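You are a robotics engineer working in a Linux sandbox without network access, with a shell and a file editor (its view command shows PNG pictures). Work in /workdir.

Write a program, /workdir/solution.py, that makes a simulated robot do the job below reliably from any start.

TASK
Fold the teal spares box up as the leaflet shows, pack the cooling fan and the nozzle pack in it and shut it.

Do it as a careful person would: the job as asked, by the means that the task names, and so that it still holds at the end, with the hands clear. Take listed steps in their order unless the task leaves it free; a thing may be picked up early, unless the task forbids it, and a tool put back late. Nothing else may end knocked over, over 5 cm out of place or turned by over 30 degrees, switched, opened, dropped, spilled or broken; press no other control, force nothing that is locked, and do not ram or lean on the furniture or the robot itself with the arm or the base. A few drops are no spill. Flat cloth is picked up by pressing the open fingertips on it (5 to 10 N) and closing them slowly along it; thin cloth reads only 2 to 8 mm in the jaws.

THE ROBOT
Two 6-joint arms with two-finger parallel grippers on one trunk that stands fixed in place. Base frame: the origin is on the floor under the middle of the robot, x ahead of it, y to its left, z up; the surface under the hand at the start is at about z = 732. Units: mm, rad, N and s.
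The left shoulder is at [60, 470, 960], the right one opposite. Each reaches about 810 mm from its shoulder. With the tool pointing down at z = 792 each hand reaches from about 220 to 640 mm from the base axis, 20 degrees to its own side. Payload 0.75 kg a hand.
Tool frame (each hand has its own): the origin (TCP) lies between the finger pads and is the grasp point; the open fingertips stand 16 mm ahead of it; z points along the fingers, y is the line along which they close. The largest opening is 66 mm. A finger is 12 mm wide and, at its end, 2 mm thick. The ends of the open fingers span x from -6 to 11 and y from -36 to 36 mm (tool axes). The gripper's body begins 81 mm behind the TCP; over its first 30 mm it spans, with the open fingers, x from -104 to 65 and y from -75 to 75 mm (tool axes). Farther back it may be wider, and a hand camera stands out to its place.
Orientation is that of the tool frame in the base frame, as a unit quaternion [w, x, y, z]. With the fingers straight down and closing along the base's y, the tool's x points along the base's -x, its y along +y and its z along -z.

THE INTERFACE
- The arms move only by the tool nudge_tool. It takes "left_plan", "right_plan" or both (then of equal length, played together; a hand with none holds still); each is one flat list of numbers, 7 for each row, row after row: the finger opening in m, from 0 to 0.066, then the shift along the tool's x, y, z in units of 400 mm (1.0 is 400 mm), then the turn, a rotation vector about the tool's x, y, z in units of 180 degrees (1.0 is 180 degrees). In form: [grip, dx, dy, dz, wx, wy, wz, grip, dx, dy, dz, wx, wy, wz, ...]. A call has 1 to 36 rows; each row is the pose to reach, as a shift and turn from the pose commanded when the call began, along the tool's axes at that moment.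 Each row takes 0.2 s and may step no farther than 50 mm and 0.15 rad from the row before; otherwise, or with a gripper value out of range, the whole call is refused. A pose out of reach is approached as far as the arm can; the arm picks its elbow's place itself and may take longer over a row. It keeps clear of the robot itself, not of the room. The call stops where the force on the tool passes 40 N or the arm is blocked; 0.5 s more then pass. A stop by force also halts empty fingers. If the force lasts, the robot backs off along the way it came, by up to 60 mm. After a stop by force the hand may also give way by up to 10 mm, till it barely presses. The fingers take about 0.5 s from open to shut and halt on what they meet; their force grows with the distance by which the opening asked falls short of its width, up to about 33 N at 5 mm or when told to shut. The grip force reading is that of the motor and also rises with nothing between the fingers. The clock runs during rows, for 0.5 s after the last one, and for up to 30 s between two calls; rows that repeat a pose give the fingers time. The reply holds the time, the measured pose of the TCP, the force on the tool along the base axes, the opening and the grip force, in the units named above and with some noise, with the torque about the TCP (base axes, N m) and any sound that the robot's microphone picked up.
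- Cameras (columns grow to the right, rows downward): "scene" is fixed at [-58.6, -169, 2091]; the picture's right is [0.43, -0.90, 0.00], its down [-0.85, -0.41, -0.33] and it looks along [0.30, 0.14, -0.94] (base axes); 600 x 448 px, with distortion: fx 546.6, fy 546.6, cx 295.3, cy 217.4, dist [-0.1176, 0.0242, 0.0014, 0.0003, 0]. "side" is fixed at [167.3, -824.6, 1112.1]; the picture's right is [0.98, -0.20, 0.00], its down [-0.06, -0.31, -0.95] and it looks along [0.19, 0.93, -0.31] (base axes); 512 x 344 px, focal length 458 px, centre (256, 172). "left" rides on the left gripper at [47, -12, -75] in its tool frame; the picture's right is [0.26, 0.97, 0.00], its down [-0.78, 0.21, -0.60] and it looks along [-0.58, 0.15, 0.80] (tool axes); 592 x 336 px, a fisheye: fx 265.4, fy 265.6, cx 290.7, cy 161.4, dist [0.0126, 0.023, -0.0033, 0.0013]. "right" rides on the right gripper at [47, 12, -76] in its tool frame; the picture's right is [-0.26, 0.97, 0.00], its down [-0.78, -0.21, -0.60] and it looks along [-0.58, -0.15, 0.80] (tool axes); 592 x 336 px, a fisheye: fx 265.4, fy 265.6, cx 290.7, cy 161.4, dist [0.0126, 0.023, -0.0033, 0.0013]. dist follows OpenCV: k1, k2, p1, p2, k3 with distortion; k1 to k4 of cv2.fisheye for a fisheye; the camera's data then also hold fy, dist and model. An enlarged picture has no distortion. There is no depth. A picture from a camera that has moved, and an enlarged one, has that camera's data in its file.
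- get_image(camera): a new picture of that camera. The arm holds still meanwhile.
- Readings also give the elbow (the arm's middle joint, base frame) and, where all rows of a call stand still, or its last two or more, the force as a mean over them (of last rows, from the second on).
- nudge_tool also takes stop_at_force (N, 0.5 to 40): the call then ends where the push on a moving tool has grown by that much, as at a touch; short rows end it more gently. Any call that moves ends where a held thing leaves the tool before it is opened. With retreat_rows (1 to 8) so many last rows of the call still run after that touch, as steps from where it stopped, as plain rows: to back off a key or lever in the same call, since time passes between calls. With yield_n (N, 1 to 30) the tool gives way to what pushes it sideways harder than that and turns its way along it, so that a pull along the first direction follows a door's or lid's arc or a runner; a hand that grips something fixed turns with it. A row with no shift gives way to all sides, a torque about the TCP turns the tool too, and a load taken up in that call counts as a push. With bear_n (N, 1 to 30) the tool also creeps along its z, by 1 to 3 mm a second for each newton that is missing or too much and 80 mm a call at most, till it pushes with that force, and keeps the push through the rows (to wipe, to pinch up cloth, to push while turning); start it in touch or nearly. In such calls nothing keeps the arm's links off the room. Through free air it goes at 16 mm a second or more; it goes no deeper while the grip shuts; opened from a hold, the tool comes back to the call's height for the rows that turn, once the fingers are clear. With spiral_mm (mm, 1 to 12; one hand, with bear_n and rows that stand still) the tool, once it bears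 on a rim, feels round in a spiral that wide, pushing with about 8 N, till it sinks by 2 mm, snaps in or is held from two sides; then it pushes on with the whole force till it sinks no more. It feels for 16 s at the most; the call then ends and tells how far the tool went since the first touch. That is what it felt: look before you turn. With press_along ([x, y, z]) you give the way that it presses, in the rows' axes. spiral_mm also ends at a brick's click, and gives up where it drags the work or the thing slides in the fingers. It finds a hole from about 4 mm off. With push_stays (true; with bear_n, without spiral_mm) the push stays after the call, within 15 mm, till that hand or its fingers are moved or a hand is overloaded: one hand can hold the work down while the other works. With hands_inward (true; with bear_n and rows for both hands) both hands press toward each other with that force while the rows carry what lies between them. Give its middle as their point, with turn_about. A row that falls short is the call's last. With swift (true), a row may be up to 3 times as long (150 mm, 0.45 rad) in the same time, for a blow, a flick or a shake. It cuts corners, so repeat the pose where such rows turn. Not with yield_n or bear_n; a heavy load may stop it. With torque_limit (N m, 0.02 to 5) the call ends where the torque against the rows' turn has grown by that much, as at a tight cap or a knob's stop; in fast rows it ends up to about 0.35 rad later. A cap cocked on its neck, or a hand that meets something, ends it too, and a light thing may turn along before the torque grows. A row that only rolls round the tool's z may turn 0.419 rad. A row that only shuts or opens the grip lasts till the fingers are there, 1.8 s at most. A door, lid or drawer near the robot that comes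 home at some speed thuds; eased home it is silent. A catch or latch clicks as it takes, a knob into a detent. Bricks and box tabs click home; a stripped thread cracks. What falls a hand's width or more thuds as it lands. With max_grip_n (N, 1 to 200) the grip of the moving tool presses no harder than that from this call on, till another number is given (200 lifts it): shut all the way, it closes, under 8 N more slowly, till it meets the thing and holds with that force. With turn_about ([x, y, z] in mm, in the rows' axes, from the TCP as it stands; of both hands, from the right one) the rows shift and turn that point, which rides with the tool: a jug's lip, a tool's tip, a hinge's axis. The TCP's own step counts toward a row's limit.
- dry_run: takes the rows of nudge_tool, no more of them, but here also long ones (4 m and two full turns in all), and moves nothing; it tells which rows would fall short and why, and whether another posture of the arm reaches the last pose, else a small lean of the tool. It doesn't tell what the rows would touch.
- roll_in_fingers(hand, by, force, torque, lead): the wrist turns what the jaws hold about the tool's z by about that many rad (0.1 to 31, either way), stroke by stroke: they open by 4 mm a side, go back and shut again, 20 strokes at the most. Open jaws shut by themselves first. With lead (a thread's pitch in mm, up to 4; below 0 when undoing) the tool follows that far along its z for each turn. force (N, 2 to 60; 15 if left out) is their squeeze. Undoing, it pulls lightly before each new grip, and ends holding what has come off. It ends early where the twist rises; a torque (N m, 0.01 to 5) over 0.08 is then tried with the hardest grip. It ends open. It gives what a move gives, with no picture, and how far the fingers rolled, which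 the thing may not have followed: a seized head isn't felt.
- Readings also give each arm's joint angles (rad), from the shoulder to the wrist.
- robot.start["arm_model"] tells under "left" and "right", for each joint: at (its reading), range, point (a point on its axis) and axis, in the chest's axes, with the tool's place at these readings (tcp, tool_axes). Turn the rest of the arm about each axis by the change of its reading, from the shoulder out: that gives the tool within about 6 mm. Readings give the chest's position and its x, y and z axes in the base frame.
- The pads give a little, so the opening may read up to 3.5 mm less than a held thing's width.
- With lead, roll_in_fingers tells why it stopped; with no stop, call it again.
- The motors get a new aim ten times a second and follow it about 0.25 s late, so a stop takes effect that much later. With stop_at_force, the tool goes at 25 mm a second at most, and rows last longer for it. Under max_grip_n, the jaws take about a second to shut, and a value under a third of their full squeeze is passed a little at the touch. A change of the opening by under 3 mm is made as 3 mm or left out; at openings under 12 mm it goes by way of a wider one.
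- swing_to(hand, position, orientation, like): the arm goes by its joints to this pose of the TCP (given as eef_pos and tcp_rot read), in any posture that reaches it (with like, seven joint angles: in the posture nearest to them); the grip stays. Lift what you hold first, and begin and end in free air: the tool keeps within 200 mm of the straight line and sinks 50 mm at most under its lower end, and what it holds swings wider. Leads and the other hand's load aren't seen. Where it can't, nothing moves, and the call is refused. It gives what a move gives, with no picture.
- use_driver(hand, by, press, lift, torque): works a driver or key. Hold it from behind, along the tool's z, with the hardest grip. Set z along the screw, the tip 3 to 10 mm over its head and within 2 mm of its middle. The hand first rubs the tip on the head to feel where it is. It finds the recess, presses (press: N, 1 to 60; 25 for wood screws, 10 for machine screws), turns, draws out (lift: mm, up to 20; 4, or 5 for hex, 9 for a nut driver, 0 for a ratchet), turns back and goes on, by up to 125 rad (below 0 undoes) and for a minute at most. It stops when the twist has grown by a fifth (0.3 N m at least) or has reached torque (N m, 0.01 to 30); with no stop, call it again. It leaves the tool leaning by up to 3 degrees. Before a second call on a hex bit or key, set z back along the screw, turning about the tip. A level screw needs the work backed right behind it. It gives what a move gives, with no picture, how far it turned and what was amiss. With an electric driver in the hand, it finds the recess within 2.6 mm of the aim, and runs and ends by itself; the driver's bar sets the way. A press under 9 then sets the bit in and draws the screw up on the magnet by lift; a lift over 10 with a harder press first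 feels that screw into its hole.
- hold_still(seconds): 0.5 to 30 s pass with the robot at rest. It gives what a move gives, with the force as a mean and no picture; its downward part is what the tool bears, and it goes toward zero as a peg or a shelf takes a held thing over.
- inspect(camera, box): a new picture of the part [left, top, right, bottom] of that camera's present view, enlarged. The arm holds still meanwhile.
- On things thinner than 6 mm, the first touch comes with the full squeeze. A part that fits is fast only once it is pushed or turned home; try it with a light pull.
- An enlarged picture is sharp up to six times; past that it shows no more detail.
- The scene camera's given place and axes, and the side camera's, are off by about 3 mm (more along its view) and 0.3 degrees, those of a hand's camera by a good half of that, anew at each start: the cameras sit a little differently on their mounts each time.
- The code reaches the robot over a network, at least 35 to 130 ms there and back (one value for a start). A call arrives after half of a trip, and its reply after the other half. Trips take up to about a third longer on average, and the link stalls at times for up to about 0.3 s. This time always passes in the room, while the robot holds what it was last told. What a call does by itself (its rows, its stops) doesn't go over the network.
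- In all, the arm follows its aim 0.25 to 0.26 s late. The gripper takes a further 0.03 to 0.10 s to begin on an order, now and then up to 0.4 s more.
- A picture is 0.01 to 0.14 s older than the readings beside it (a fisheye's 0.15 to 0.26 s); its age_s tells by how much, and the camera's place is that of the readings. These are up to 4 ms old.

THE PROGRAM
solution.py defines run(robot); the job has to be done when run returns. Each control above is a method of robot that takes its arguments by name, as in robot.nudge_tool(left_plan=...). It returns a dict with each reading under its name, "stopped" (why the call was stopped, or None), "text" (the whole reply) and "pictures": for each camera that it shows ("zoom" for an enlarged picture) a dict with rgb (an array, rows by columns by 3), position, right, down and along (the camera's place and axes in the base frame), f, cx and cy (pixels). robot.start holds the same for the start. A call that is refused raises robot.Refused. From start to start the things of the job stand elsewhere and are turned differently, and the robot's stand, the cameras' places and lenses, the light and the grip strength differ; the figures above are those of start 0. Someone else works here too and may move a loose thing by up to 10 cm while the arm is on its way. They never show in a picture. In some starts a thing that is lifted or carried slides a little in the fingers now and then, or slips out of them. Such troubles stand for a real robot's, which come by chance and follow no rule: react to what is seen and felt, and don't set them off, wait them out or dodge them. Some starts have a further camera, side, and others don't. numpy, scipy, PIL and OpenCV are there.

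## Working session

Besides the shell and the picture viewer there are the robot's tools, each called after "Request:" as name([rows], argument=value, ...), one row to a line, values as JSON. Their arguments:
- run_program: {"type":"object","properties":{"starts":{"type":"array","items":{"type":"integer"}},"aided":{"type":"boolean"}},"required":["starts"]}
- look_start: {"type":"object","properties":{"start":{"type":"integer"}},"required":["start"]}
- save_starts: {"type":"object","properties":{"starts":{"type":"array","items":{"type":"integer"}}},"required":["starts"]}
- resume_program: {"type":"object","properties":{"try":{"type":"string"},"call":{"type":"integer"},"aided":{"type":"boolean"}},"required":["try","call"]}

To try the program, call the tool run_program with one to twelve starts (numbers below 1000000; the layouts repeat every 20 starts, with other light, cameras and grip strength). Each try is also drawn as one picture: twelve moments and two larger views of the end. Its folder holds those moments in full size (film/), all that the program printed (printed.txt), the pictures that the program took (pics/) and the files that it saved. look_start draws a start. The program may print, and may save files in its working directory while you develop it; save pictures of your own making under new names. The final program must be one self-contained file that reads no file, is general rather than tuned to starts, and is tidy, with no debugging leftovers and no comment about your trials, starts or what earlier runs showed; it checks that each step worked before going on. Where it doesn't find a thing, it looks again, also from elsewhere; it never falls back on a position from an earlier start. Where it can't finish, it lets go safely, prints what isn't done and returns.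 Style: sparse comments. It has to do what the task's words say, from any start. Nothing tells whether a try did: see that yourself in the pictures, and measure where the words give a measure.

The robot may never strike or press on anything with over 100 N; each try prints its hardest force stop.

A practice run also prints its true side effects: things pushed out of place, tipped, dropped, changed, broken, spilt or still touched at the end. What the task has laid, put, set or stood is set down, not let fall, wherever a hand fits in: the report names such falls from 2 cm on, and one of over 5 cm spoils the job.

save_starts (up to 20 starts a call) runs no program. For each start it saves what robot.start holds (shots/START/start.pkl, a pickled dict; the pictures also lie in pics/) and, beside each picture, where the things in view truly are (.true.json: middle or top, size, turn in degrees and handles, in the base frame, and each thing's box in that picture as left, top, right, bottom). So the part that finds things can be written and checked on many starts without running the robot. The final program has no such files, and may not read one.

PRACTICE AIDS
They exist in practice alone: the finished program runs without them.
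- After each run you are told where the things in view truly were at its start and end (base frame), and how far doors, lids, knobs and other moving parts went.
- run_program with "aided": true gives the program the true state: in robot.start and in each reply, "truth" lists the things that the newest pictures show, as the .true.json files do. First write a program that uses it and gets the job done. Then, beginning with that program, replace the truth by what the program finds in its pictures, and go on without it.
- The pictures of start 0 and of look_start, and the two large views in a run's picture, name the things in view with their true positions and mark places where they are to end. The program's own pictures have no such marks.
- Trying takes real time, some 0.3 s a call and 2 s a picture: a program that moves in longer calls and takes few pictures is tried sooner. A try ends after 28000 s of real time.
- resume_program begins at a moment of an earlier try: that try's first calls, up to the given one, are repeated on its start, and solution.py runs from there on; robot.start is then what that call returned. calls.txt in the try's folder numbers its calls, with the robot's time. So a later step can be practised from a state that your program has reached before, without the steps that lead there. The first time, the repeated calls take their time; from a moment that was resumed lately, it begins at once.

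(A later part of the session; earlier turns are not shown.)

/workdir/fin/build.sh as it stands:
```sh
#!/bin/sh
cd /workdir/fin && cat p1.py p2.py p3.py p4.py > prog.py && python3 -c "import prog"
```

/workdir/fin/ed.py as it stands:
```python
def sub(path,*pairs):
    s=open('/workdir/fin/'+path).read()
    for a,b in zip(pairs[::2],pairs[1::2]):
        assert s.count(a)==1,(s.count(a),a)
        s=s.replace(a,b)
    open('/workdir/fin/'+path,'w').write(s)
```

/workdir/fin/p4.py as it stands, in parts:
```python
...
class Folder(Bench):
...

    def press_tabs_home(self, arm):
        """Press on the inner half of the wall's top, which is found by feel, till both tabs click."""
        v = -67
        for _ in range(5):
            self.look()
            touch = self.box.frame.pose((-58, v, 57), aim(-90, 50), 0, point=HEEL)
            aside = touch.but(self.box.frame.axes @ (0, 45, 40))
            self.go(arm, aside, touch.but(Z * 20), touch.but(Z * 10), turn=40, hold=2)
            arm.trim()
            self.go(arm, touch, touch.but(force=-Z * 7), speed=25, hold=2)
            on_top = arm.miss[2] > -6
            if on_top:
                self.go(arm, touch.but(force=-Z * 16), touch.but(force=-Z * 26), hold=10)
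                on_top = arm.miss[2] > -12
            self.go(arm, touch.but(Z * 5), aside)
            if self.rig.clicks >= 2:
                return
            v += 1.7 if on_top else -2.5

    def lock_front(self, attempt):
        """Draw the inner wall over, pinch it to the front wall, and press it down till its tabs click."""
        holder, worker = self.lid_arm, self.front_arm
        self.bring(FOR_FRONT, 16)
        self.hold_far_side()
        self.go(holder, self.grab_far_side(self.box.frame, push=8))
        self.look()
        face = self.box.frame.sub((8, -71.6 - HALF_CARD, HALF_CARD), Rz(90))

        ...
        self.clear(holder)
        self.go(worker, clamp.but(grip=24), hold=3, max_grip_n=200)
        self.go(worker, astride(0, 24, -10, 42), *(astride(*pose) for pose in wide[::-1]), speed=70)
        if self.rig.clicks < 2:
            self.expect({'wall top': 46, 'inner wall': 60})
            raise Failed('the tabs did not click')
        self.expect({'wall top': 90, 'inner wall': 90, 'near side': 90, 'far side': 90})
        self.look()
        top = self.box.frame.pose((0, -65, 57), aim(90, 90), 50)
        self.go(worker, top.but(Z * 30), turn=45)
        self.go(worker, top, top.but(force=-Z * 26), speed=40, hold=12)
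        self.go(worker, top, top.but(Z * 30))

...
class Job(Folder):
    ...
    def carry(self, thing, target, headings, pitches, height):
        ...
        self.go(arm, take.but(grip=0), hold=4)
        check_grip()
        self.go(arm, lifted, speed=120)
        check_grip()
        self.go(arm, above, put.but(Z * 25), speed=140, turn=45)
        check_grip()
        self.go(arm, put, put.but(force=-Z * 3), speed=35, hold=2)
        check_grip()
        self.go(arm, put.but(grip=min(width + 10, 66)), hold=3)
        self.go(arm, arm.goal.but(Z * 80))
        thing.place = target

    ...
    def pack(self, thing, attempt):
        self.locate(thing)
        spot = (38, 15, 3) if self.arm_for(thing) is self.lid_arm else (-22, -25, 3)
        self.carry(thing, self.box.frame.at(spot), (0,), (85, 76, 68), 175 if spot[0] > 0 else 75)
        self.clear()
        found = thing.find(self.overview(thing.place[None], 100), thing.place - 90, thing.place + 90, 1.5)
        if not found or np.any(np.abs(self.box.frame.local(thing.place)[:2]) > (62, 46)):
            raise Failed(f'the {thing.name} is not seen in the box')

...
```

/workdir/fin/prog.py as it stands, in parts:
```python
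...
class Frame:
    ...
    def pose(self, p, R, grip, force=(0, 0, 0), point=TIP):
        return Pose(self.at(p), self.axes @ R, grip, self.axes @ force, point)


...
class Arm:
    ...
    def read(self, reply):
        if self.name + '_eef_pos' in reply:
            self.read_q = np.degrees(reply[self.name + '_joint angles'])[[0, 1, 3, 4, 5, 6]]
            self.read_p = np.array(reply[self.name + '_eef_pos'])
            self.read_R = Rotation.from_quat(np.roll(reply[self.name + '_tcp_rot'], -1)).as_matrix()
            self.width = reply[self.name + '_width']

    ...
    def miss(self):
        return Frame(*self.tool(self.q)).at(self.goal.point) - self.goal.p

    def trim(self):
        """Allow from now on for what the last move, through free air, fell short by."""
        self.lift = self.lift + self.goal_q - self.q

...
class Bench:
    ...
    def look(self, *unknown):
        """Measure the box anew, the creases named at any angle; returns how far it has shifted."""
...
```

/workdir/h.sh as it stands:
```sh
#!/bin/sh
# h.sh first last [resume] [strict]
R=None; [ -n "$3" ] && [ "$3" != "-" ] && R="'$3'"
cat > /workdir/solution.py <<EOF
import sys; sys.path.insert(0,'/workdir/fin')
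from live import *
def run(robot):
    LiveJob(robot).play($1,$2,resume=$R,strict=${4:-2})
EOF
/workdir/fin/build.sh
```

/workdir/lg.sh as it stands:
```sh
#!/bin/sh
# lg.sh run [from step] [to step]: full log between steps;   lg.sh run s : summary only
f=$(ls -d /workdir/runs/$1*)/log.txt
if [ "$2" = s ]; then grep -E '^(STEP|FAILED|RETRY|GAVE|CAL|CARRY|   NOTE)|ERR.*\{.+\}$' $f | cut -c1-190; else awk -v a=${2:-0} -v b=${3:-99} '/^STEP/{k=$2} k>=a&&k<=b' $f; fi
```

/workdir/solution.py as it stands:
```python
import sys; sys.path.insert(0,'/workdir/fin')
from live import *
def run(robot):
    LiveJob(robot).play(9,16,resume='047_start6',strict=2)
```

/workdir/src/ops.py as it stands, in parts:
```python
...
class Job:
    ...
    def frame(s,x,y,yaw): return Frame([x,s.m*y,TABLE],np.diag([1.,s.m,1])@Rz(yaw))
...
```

```bash
cd /workdir; ./lg.sh 051 14 16 | cut -c1-200; ./lg.sh 050 9 9 | grep -A12 'press_tabs' | cut -c1-200 | head -30; ls runs | tail -5; du -sh runs; df -h /workdir | tail -1
```

```text
STEP 14 pack the cooling fan call 352 real 233
CARRY cooling fan [412. 361. 732.] 0 ([409.0, 360.0, 742.0], 99.0) to [433.6  33.2 735. ]
   354 carry:1262 [411.9   8.2 182. ]   F* e[2,0,-3] f[4,-1,0] w66
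   356 carry:1275 [411.9   8.2 182. ]   F* e[4,-1,-3] f[0,0,1] w66
   357 carry:1276 [411.9   8.2 181.9]   F* e[0,0,1] f[-1,2,-3] w40
   358 carry:1278 [411.9   8.2 182. ]   F* e[0,-1,1] f[0,0,-3] w40
   359 carry:1280 [411.9   8.2 182. ]   F* e[2,0,0] f[0,0,2] w40
   360 carry:1282 [411.9  13.5 181.9]   F* e[2,-1,-2] f[4,-4,4] w40
   361 carry:1284 [412.   18.3 181.7]   F* e[-2,2,5] f[0,0,-2] w50
   362 carry:1285 [412.   18.3 181.7]   F* e[-1,-1,-2] f[1,0,-4] w50
   363 clear:726 [412.   18.3 181.7]   F* e[-1,0,-1] f[1,-2,-2] w50
LOOK 366 carry_out:1352 [412.2  17.8 181. ] sup 0.94 moved 10.2 cpu 0.4 {} ERR [ 0.1 -0.5 -0.7] {'wt': 5, 'iw': -4, 'nfe': -3}
STEP 15 pack the nozzle pack call 366 real 252
CARRY nozzle pack [ 559. -308.  732.] 9 ([558.0, -302.0, 741.0], -179.0) to [374.5   2.1 735. ]
   368 carry:1262 [412.   18.3 181.7]   B* e[1,0,-1] f[7,3,0] w66
   370 carry:1275 [412.   18.3 181.7]   B* e[0,1,0] f[-1,0,1] w66
   371 carry:1276 [412.   18.3 181.7]   B* e[2,1,-2] f[-1,-1,6] w40
   372 carry:1278 [412.   18.3 181.7]   B* e[1,1,-1] f[2,0,-3] w40
   373 carry:1280 [412.1  18.2 181.7]   B* e[1,-1,1] f[-1,-1,2] w40
   374 carry:1282 [412.1  18.2 181.7]   B* e[1,1,-1] f[0,2,4] w40
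   375 carry:1284 [412.1  18.2 181.7]   B* e[1,0,0] f[0,1,-2] w48
   376 carry:1285 [412.1  18.2 181.7]   B* e[-1,0,-1] f[1,1,-2] w48
   377 clear:726 [412.1  18.2 181.7]   B* e[0,0,-1] f[1,2,-2] w48
LOOK 380 carry_out:1352 [412.1  17.7 181. ] sup 0.94 moved 0.1 cpu 0.4 {} ERR [ 0.1 -0.5 -0.7] {'wt': 5, 'iw': -4, 'nfe': -3}
STEP 16 shut the lid call 380 real 273
   381 press:843 [412.   18.3 181.7]   F* e[1,-2,-3] f[4,-2,1] w50
LOOK 382 shut:1175/press:844 [412.2  18.  181.1] sup 0.94 moved 0.4 cpu 0.4 {} ERR [ 0.1 -0.3 -0.7] {'wt': 5, 'iw': -4}
   383 press:846 [412.   19.2 181.8] 2  F* e[1,-2,-1] f[-1,4,20] w50
LOOK 384 shut:1175/press:847 [412.5  18.6 181.4] sup 0.92 moved 2.1 cpu 0.4 {} ERR [ 0.5 -0.5 -0.4] {'wt': 5, 'iw': -4, 'nfe': -3}
   385 shut:1198 [412.1  19.4 181.7] 2  F e[2,-3,-1] f[-1,3,22] w50 B* e[0,0,-2] f[2,0,2] w56
   386 shut:1199 [412.1  20.6 181.8] 2 bw=62 F e[2,-4,-1] f[0,2,22] w50 B* e[1,2,0] f[1,1,-3] w56
   387 shut:1201 [412.1  20.8 181.6] 2 bw=87 lid=4 F e[2,-4,-1] f[-1,2,20] w50 B* e[1,2,-1] f[4,3,2] w56
   388 shut:1202 [412.4  21.3 182. ] 2 bw=91 lid=52 F e[2,-4,-1] f[0,3,21] w50 B* e[1,2,-1] f[5,6,3] w56
   389 shut:1203 [413.   24.2 182.2]  lid=48 F* e[-1,-1,-1] f[-1,0,-4] w50 B e[0,1,-1] f[2,3,3] w56
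LOOK 390 carry_out:1346/shut:1205 [412.9  24.  181.6] sup 0.88 moved 5.8 cpu 0.4 {} ERR [-0.1 -0.2 -0.5] {'wt': 5, 'iw': -4, 'nfe': -3}
   391 shut:1206 [413.2  24.7 182.2]   F* e[0,-2,-3] f[4,-3,1] w50 B e[0,0,-1] f[3,4,2] w56
   392 shut:1208 [414.   26.2 182.2]  lid=70 flap=118 F* e[0,4,3] f[0,-3,3] w50 B* e[0,-5,3] f[5,8,2] w57
   393 shut:1211 [414.3  25.9 182.3]  bw=86 lid=75 flap=106 F e[0,3,2] f[-2,-2,0] w50 B* e[0,-1,4] f[8,7,4] w56
   394 shut:1212 [414.5  25.7 182.5]  flap=94 nbe=92 fbe=92 F* e[0,0,-1] f[-3,2,-3] w50 B e[0,-1,4] f[5,5,3] w57
   395 shut:1213 [414.8  25.5 182.4]  lid=87 flap=91 nbe=89 fbe=89 F e[-1,0,0] f[-4,2,-2] w50 B* e[0,0,1] f[4,4,3] w57
   396 press:843 [414.8  25.5 182.4]   F* e[1,-1,-2] f[3,-3,2] w50 B e[0,0,0] f[3,3,3] w57
LOOK 397 shut:1215/press:844 [415.2  24.9 181.8] sup 0.81 moved 2.7 cpu 0.4 {} ERR [ 0.4 -0.6 -0.7] {'wt': 5, 'iw': -4, 'lid': 4, 'flap': -3, 'nfe': -3}
   398 press:846 [415.1  24.4 182.1]  lid=91 flap=88 F* e[0,-2,-2] f[-5,5,15] w49 B e[0,1,-2] f[2,3,2] w57
LOOK 399 shut:1215/press:847 [415.4  23.7 181.5] sup 0.84 moved 1.6 cpu 0.3 {} ERR [ 0.3 -0.8 -0.6] {'wt': 5, 'iw': -4, 'nfe': -3}
   401 clear:726 [414.7  25.5 182.3]   F* e[0,-1,-1] f[0,0,-2] w50 B e[1,1,-3] f[1,1,2] w57
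   403 clear:726 [414.6  25.4 182.3]   B* e[0,0,0] f[1,0,-2] w56
LOOK 405 carry_out:1352 [414.8  24.7 181.7] sup 0.88 moved 1.5 cpu 2.5 {'bw': 89, 'lid': 91} ERR [ 0.2 -0.7 -0.6] {'wt': 5, 'iw': -4, 'nfe': -3, 'fw': 3}
LOOK 273 lock_front:1055/press_tabs_home:1012 [411.3  24.6 167.9] sup 0.91 moved 4.5 cpu 0.3 {} ERR [ 0.1  0.3 -0.8] {}
   274 press_tabs_home:1015 [411.3  25.  168.7]   F e[1,-1,-1] f[-3,2,-1] w9 B* e[1,2,-4] f[5,8,1] w0
   275 press_tabs_home:1017 [411.1  25.1 168.6]   F e[1,-2,-2] f[-4,4,0] w9 B* e[3,-1,-1] f[0,-3,10] w0
   NOTE 276 lock_front:1055/press_tabs_home:1020 ['heard: click, click']
   276 press_tabs_home:1020 [409.3  24.5 168.1]  fw=90 wt=82 iw=98 F e[2,0,-1] f[-4,6,-1] w9 B* e[5,4,-2] f[-1,-8,22] w0
   277 press_tabs_home:1022 [409.8  24.8 168. ]   F e[2,-1,-1] f[-1,2,0] w9 B* e[0,-1,-2] f[-5,-6,-3] w0
   278 clear:726 [410.1  24.9 168. ]   F e[1,-1,0] f[-1,2,0] w9 B* e[-1,0,-1] f[2,0,-3] w0
   280 lock_front:1057 [410.5  25.5 168.2]   F* e[2,-2,-4] f[3,-3,1] w24
   281 lock_front:1058 [410.5  25.5 168.2]   F* e[3,0,-4] f[1,0,-4] w66
   282 clear:726 [410.6  25.5 168.3]   F* e[2,0,-4] f[0,0,-3] w66
LOOK 284 carry_out:1346 [410.6  25.8 167.4] sup 0.94 moved 4.0 cpu 0.7 {'fw': 90} ERR [ 0.   0.4 -0.7] {'wt': 8, 'iw': -7}
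047_start6
048_start6
049_start6
050_start6
051_start6
758M	runs
/dev/vda        252G  2.2G   79G   3% /
```

```bash
cd /workdir/fin; python3 - <<'EOF'
from ed import sub
s=open('p4.py').read()
a=s.index("    def press_tabs_home"); b=s.index("    def lock_front")
s=s[:a]+'''    def press_tabs_home(self, arm):
        """Press on the inner edge of the wall's top, which is found by feel, till both tabs click."""
        v = -65.5
        for _ in range(5):
            self.look()
            axes = self.box.frame.axes
            touch = self.box.frame.pose((-55, v, 57), aim(-95, 53), 0, point=HEEL)
            aside = touch.but(axes @ (0, 45, 40))
            self.go(arm, aside, touch.but(Z * 20), touch.but(Z * 10), turn=40, hold=2)
            arm.trim()
            self.go(arm, touch, speed=25, hold=0)
            for force in (7, 14, 20, 26):
                self.go(arm, touch.but(force=axes @ (0, -0.15, -1) * force), hold=4)
                slid_off = arm.miss[2] < -9
                if slid_off or self.rig.clicks >= 2:
                    break
            self.go(arm, touch.but(axes @ (0, 20 * slid_off, 5)), aside)
            if self.rig.clicks >= 2:
                return
            v += -2.2 if slid_off else 1.5

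'''+s[b:]
open('p4.py','w').write(s)
sub('p4.py','''(-22, -25, 3)''','''(-22, -8, 3)''','''put.but(grip=min(width + 10, 66))''','''put.but(grip=min(width + 9, 66))''','''pose((0, -65, 57), aim(90, 90), 50)''','''pose((0, -66, 57), aim(90, 90), 50)''')
EOF
cd ..; ./h.sh 0 16 - 3
```

```text
(no output)
```

Request:
run_program(starts=[0,2,10,14], aided=true)

```text
start 0: the program ran to its end; ended at 1107 s after 513 calls; force stops 0; side effects: none; picture: runs/052_start0/film.png
truly, at the start (base frame, mm): teal spares box middle [380.0, 132.0, 733.0], turned -21.0 degrees; cooling fan middle [591.0, 404.0, 742.0], turned -98.0 degrees; teal spares box inside top [380.0, 134.0, 735.0], turned -21.0 degrees; nozzle pack middle [360.0, -297.0, 741.0], turned -132.0 degrees; teal spares box lid flap middle [478.0, 394.0, 733.0], turned to 0.0 degrees (shut 90.0, open 0.0); teal spares box lid middle [447.0, 311.0, 733.0], turned to 0.0 degrees (shut 90.0, open 0.0); teal spares box left lid wing middle [353.0, 350.0, 733.0], turned to 0.0 degrees (shut 90.0, open 0.0); teal spares box right lid wing middle [544.0, 278.0, 733.0], turned to 0.0 degrees (shut 90.0, open 0.0); teal spares box back wall middle [414.0, 224.0, 733.0], turned to -0.0 degrees (shut 90.0, open 0.0); teal spares box left back ear middle [308.0, 263.0, 733.0], turned to 0.0 degrees (shut 90.0, open 0.0); teal spares box inner wall middle [324.0, -15.0, 733.0], turned to -0.0 degrees (shut 90.0, open 0.0); teal spares box right back ear middle [520.0, 184.0, 733.0], turned to 0.0 degrees (shut 90.0, open 0.0); teal spares box wall top middle [334.0, 12.0, 733.0], turned to -0.0 degrees (shut 90.0, open 0.0); teal spares box front wall middle [345.0, 40.0, 733.0], turned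 to -0.0 degrees (shut 90.0, open 0.0); teal spares box left front ear middle [239.0, 81.0, 733.0], turned to -0.0 degrees (shut 90.0, open 0.0); teal spares box right front ear middle [451.0, 1.0, 733.0], turned to -0.0 degrees (shut 90.0, open 0.0)
truly, at the end (base frame, mm): teal spares box middle [435.0, -43.0, 733.0], turned -7.0 degrees; cooling fan middle [398.0, -20.0, 745.0], turned -102.0 degrees; teal spares box inside top [435.0, -41.0, 735.0], turned -7.0 degrees; nozzle pack middle [458.0, -54.0, 744.0], turned 172.0 degrees; teal spares box left front ear middle [370.0, -104.0, 760.0], turned to 89.6 degrees (shut 90.0, open 0.0); teal spares box left lid wing middle [353.0, -29.0, 770.0], turned to 88.0 degrees (shut 90.0, open 0.0); teal spares box left side middle [349.0, -32.0, 760.0], turned to 89.8 degrees (shut 90.0, open 0.0); teal spares box wall top middle [426.0, -111.0, 786.0], turned to 93.6 degrees (shut 90.0, open 0.0); teal spares box left back ear middle [386.0, 32.0, 760.0], turned to 89.5 degrees (shut 90.0, open 0.0); teal spares box lid flap middle [427.0, -102.0, 770.0], turned to 89.3 degrees (shut 90.0, open 0.0); teal spares box front wall middle [426.0, -114.0, 760.0], turned to 89.5 degrees (shut 90.0, open 0.0); teal spares box inner wall middle [427.0, -107.0, 760.0], turned to 85.6 degrees (shut 90.0, open 0.0); stepper driver middle [390.0, -405.0, 752.0], turned -90.0 degrees; teal spares box lid middle [436.0, -35.0, 789.0], turned to 90.1 degrees (shut 90.0, open 0.0)
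truly, parts that move: teal spares box lid flap turns from 90 (shut) to 0 (open) degrees: 0 at the start, -10.5 to 129.2 on the way, 89.3 at the end; teal spares box lid turns from 90 (shut) to 0 (open) degrees: 0 at the start, -0.8 to 90.1 on the way, 90.1 at the end; teal spares box left lid wing turns from 90 (shut) to 0 (open) degrees: 0 at the start, -0.6 to 155.2 on the way, 88 at the end; teal spares box right lid wing turns from 90 (shut) to 0 (open) degrees: 0 at the start, 0 to 155 on the way, 88 at the end; teal spares box back wall turns from 90 (shut) to 0 (open) degrees: -0 at the start, -1.2 to 90.7 on the way, 87.4 at the end; teal spares box left back ear turns from 90 (shut) to 0 (open) degrees: 0 at the start, -15.4 to 161.6 on the way, 89.5 at the end; teal spares box inner wall turns from 90 (shut) to 0 (open) degrees: -0 at the start, -0 to 113.9 on the way, 85.6 at the end; teal spares box right back ear turns from 90 (shut) to 0 (open) degrees: 0 at the start, -7.6 to 162.3 on the way, 89.5 at the end
Could not shut the lid: the back wall is at 51 degrees.
Could not shut the lid: the box was moved.
Could not shut the lid: the box was moved.
GAVE UP at 16 strict

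start 2: the program ran to its end; ended at 970 s after 449 calls; force stops 0; side effects: none; picture: runs/052_start2/film.png
truly, at the start (base frame, mm): teal spares box middle [429.0, 132.0, 733.0], turned -169.0 degrees; cooling fan middle [371.0, 354.0, 742.0], turned -167.0 degrees; teal spares box inside top [429.0, 131.0, 735.0], turned -169.0 degrees; nozzle pack middle [579.0, -296.0, 741.0], turned 151.0 degrees; teal spares box inner wall middle [399.0, 287.0, 733.0], turned to -0.0 degrees (shut 90.0, open 0.0); teal spares box wall top middle [404.0, 258.0, 733.0], turned to -0.0 degrees (shut 90.0, open 0.0); teal spares box front wall middle [410.0, 229.0, 733.0], turned to -0.0 degrees (shut 90.0, open 0.0); teal spares box right front ear middle [299.0, 207.0, 733.0], turned to -0.0 degrees (shut 90.0, open 0.0); teal spares box left front ear middle [521.0, 250.0, 733.0], turned to -0.0 degrees (shut 90.0, open 0.0); teal spares box right lid wing middle [366.0, -78.0, 733.0], turned to 0.0 degrees (shut 90.0, open 0.0); teal spares box right side middle [317.0, 111.0, 733.0], turned to -0.0 degrees (shut 90.0, open 0.0); teal spares box right back ear middle [336.0, 15.0, 733.0], turned to 0.0 degrees (shut 90.0, open 0.0); teal spares box lid middle [465.0, -55.0, 733.0], turned to 0.0 degrees (shut 90.0, open 0.0); teal spares box lid flap middle [482.0, -142.0, 733.0], turned to 0.0 degrees (shut 90.0, open 0.0); teal spares box left side middle [540.0, 154.0, 733.0], turned to -0.0 degrees (shut 90.0, open 0.0); teal spares box back wall middle [447.0, 36.0, 733.0], turned to -0.0 degrees (shut 90.0, open 0.0)
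truly, at the end (base frame, mm): teal spares box middle [416.0, 1.0, 733.0], turned -178.0 degrees; cooling fan middle [442.0, 386.0, 742.0], turned 175.0 degrees; teal spares box inside top [416.0, -1.0, 735.0], turned -178.0 degrees; nozzle pack middle [579.0, -296.0, 741.0], turned 151.0 degrees; teal spares box right lid wing middle [339.0, -168.0, 815.0], turned to 88.1 degrees (shut 90.0, open 0.0); teal spares box lid flap middle [424.0, -231.0, 852.0], turned to 56.2 degrees (shut 90.0, open 0.0); teal spares box right back ear middle [361.0, -67.0, 761.0], turned to 94.7 degrees (shut 90.0, open 0.0); teal spares box right front ear middle [357.0, 67.0, 761.0], turned to 89.6 degrees (shut 90.0, open 0.0); teal spares box lid middle [422.0, -173.0, 796.0], turned to -0.3 degrees (shut 90.0, open 0.0); teal spares box right side middle [329.0, -2.0, 760.0], turned to 89.0 degrees (shut 90.0, open 0.0); teal spares box wall top middle [414.0, 69.0, 787.0], turned to 85.3 degrees (shut 90.0, open 0.0); teal spares box back wall middle [420.0, -94.0, 747.0], turned to 31.6 degrees (shut 90.0, open 0.0); teal spares box front wall middle [414.0, 72.0, 760.0], turned to 89.5 degrees (shut 90.0, open 0.0); teal spares box inner wall middle [414.0, 65.0, 761.0], turned to 93.9 degrees (shut 90.0, open 0.0)
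truly, parts that move: teal spares box inner wall turns from 90 (shut) to 0 (open) degrees: -0 at the start, -0 to 111.1 on the way, 93.9 at the end; teal spares box wall top turns from 90 (shut) to 0 (open) degrees: -0 at the start, -0 to 86.7 on the way, 85.3 at the end; teal spares box front wall turns from 90 (shut) to 0 (open) degrees: -0 at the start, -0.1 to 90.7 on the way, 89.5 at the end; teal spares box right front ear turns from 90 (shut) to 0 (open) degrees: -0 at the start, -18.3 to 165.1 on the way, 89.6 at the end; teal spares box left front ear turns from 90 (shut) to 0 (open) degrees: -0 at the start, -8.6 to 165.6 on the way, 89.6 at the end; teal spares box right lid wing turns from 90 (shut) to 0 (open) degrees: 0 at the start, 0 to 165.6 on the way, 88.1 at the end; teal spares box right side turns from 90 (shut) to 0 (open) degrees: -0 at the start, -0.1 to 142.8 on the way, 89 at the end; teal spares box right back ear turns from 90 (shut) to 0 (open) degrees: 0 at the start, -18.2 to 161.6 on the way, 94.7 at the end
Could not fold in the far front ear: the far front ear is at 70 degrees.
Could not fold in the far front ear: the far front ear is at 72 degrees.
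Could not fold in the near front ear: the near front ear is at -6 degrees.
Could not pack the cooling fan: the cooling fan is not in the grip.
Could not pack the cooling fan: the cooling fan is not in the grip.
Could not pack the cooling fan: the cooling fan is not in the grip.
GAVE UP at 14 strict

start 10: the program ran to its end; ended at 989 s after 452 calls; force stops 0; side effects: none; picture: runs/052_start10/film.png
truly, at the start (base frame, mm): teal spares box middle [396.0, 102.0, 733.0], turned -172.0 degrees; cooling fan middle [367.0, 375.0, 742.0], turned -71.0 degrees; teal spares box inside top [396.0, 101.0, 735.0], turned -172.0 degrees; nozzle pack middle [433.0, -303.0, 741.0], turned 179.0 degrees; teal spares box right lid wing middle [323.0, -105.0, 733.0], turned to 0.0 degrees (shut 90.0, open 0.0); teal spares box lid middle [424.0, -87.0, 733.0], turned to -0.0 degrees (shut 90.0, open 0.0); teal spares box right back ear middle [298.0, -11.0, 733.0], turned to 0.0 degrees (shut 90.0, open 0.0); teal spares box back wall middle [410.0, 5.0, 733.0], turned to -0.0 degrees (shut 90.0, open 0.0); teal spares box lid flap middle [436.0, -175.0, 733.0], turned to 0.0 degrees (shut 90.0, open 0.0); teal spares box left lid wing middle [525.0, -76.0, 733.0], turned to 0.0 degrees (shut 90.0, open 0.0); teal spares box right side middle [284.0, 86.0, 733.0], turned to -0.0 degrees (shut 90.0, open 0.0); teal spares box wall top middle [378.0, 229.0, 733.0], turned to -0.0 degrees (shut 90.0, open 0.0); teal spares box inner wall middle [374.0, 258.0, 733.0], turned to -0.0 degrees (shut 90.0, open 0.0); teal spares box front wall middle [382.0, 200.0, 733.0], turned to -0.0 degrees (shut 90.0, open 0.0); teal spares box left back ear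 middle [522.0, 22.0, 733.0], turned to 0.0 degrees (shut 90.0, open 0.0); teal spares box right front ear middle [270.0, 183.0, 733.0], turned to -0.0 degrees (shut 90.0, open 0.0)
truly, at the end (base frame, mm): teal spares box middle [403.0, 2.0, 733.0], turned 172.0 degrees; cooling fan middle [366.0, 372.0, 742.0], turned -72.0 degrees; teal spares box inside top [403.0, 0.0, 735.0], turned 172.0 degrees; nozzle pack middle [603.0, -266.0, 741.0], turned 176.0 degrees; teal spares box right lid wing middle [300.0, -151.0, 815.0], turned to 91.3 degrees (shut 90.0, open 0.0); teal spares box lid flap middle [373.0, -226.0, 854.0], turned to 56.7 degrees (shut 90.0, open 0.0); teal spares box lid middle [380.0, -170.0, 797.0], turned to 0.2 degrees (shut 90.0, open 0.0); teal spares box right back ear middle [337.0, -56.0, 761.0], turned to 93.7 degrees (shut 90.0, open 0.0); teal spares box right front ear middle [355.0, 78.0, 761.0], turned to 89.6 degrees (shut 90.0, open 0.0); teal spares box right side middle [317.0, 14.0, 760.0], turned to 88.8 degrees (shut 90.0, open 0.0); teal spares box back wall middle [390.0, -91.0, 748.0], turned to 31.7 degrees (shut 90.0, open 0.0); teal spares box wall top middle [412.0, 70.0, 787.0], turned to 82.2 degrees (shut 90.0, open 0.0); teal spares box left lid wing middle [461.0, -172.0, 815.0], turned to 94.2 degrees (shut 90.0, open 0.0); teal spares box front wall middle [412.0, 73.0, 760.0], turned to 89.5 degrees (shut 90.0, open 0.0); teal spares box inner wall middle [411.0, 66.0, 761.0], turned to 97.0 degrees (shut 90.0, open 0.0)
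truly, parts that move: teal spares box right lid wing turns from 90 (shut) to 0 (open) degrees: 0 at the start, -0.1 to 154.2 on the way, 91.3 at the end; teal spares box lid turns from 90 (shut) to 0 (open) degrees: -0 at the start, -0.9 to 12 on the way, 0.2 at the end; teal spares box right back ear turns from 90 (shut) to 0 (open) degrees: 0 at the start, -7.3 to 161.1 on the way, 93.7 at the end; teal spares box back wall turns from 90 (shut) to 0 (open) degrees: -0 at the start, -0.5 to 90.5 on the way, 31.7 at the end; teal spares box lid flap turns from 90 (shut) to 0 (open) degrees: 0 at the start, -10.7 to 97.7 on the way, 56.7 at the end; teal spares box left lid wing turns from 90 (shut) to 0 (open) degrees: 0 at the start, 0 to 158.6 on the way, 94.2 at the end; teal spares box right side turns from 90 (shut) to 0 (open) degrees: -0 at the start, -0 to 138.2 on the way, 88.8 at the end; teal spares box wall top turns from 90 (shut) to 0 (open) degrees: -0 at the start, -0 to 83.6 on the way, 82.2 at the end
Could not fold up the near side: the near side is at 1 degrees.
Could not fold the far wing: the far wing is at 57 degrees.
Could not pack the cooling fan: the cooling fan is not in the grip.
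Could not pack the cooling fan: the cooling fan is not in the grip.
Could not pack the cooling fan: the cooling fan is not in the grip.
GAVE UP at 14 strict

start 14: the program ran to its end; ended at 781 s after 409 calls; force stops 0; side effects: none; picture: runs/052_start14/film.png
truly, at the start (base frame, mm): teal spares box middle [457.0, 20.0, 733.0], turned -176.0 degrees; cooling fan middle [682.0, 379.0, 742.0], turned 87.0 degrees; teal spares box inside top [457.0, 18.0, 735.0], turned -176.0 degrees; nozzle pack middle [530.0, -344.0, 741.0], turned -165.0 degrees; teal spares box right lid wing middle [371.0, -182.0, 733.0], turned to 0.0 degrees (shut 90.0, open 0.0); teal spares box right back ear middle [352.0, -86.0, 733.0], turned to 0.0 degrees (shut 90.0, open 0.0); teal spares box wall top middle [448.0, 148.0, 733.0], turned to -0.0 degrees (shut 90.0, open 0.0); teal spares box inner wall middle [445.0, 177.0, 733.0], turned to -0.0 degrees (shut 90.0, open 0.0); teal spares box front wall middle [450.0, 118.0, 733.0], turned to -0.0 degrees (shut 90.0, open 0.0); teal spares box lid middle [472.0, -171.0, 733.0], turned to -0.0 degrees (shut 90.0, open 0.0); teal spares box right front ear middle [337.0, 108.0, 733.0], turned to -0.0 degrees (shut 90.0, open 0.0); teal spares box back wall middle [465.0, -78.0, 733.0], turned to -0.0 degrees (shut 90.0, open 0.0); teal spares box lid flap middle [479.0, -259.0, 733.0], turned to 0.0 degrees (shut 90.0, open 0.0); teal spares box right side middle [344.0, 11.0, 733.0], turned to -0.0 degrees (shut 90.0, open 0.0); teal spares box left front ear middle [563.0, 126.0, 733.0], turned to -0.0 degrees (shut 90.0, open 0.0); teal spares box left lid wing middle [574.0, -166.0, 733.0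], turned to 0.0 degrees (shut 90.0, open 0.0)
truly, at the end (base frame, mm): teal spares box middle [423.0, -3.0, 734.0], turned 167.0 degrees; cooling fan middle [682.0, 379.0, 742.0], turned 87.0 degrees; teal spares box inside top [423.0, -5.0, 735.0], turned 167.0 degrees; nozzle pack middle [530.0, -344.0, 741.0], turned -165.0 degrees; teal spares box right lid wing middle [280.0, -169.0, 734.0], turned to 0.1 degrees (shut 90.0, open 0.0); teal spares box lid flap middle [360.0, -275.0, 734.0], turned to 0.3 degrees (shut 90.0, open 0.0); teal spares box right back ear middle [350.0, -54.0, 763.0], turned to 93.4 degrees (shut 90.0, open 0.0); teal spares box lid middle [380.0, -189.0, 734.0], turned to 0.0 degrees (shut 90.0, open 0.0); teal spares box right side middle [337.0, 17.0, 760.0], turned to 84.7 degrees (shut 90.0, open 0.0); teal spares box right front ear middle [381.0, 78.0, 763.0], turned to 88.3 degrees (shut 90.0, open 0.0); teal spares box back wall middle [401.0, -99.0, 734.0], turned to -0.0 degrees (shut 90.0, open 0.0); teal spares box inner wall middle [441.0, 74.0, 790.0], turned to 71.8 degrees (shut 90.0, open 0.0); teal spares box wall top middle [447.0, 99.0, 779.0], turned to 38.1 degrees (shut 90.0, open 0.0); teal spares box front wall middle [443.0, 83.0, 755.0], turned to 52.1 degrees (shut 90.0, open 0.0)
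truly, parts that move: teal spares box right lid wing turns from 90 (shut) to 0 (open) degrees: 0 at the start, 0 to 0.2 on the way, 0.1 at the end; teal spares box right back ear turns from 90 (shut) to 0 (open) degrees: 0 at the start, -17.5 to 164.3 on the way, 93.4 at the end; teal spares box wall top turns from 90 (shut) to 0 (open) degrees: -0 at the start, -0 to 68.5 on the way, 38.1 at the end; teal spares box inner wall turns from 90 (shut) to 0 (open) degrees: -0 at the start, -0 to 122.8 on the way, 71.8 at the end; teal spares box front wall turns from 90 (shut) to 0 (open) degrees: -0 at the start, -0.1 to 90.8 on the way, 52.1 at the end; teal spares box lid turns from 90 (shut) to 0 (open) degrees: -0 at the start, -0.3 to 2.2 on the way, 0 at the end; teal spares box right front ear turns from 90 (shut) to 0 (open) degrees: -0 at the start, -17.5 to 160.3 on the way, 88.3 at the end; teal spares box back wall turns from 90 (shut) to 0 (open) degrees: -0 at the start, -0.9 to 8.9 on the way, -0 at the end
Could not lock the inner wall: the tabs did not click.
Could not lock the inner wall: the tabs did not click.
Could not lock the inner wall: the tabs did not click.
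GAVE UP at 9 strict
```

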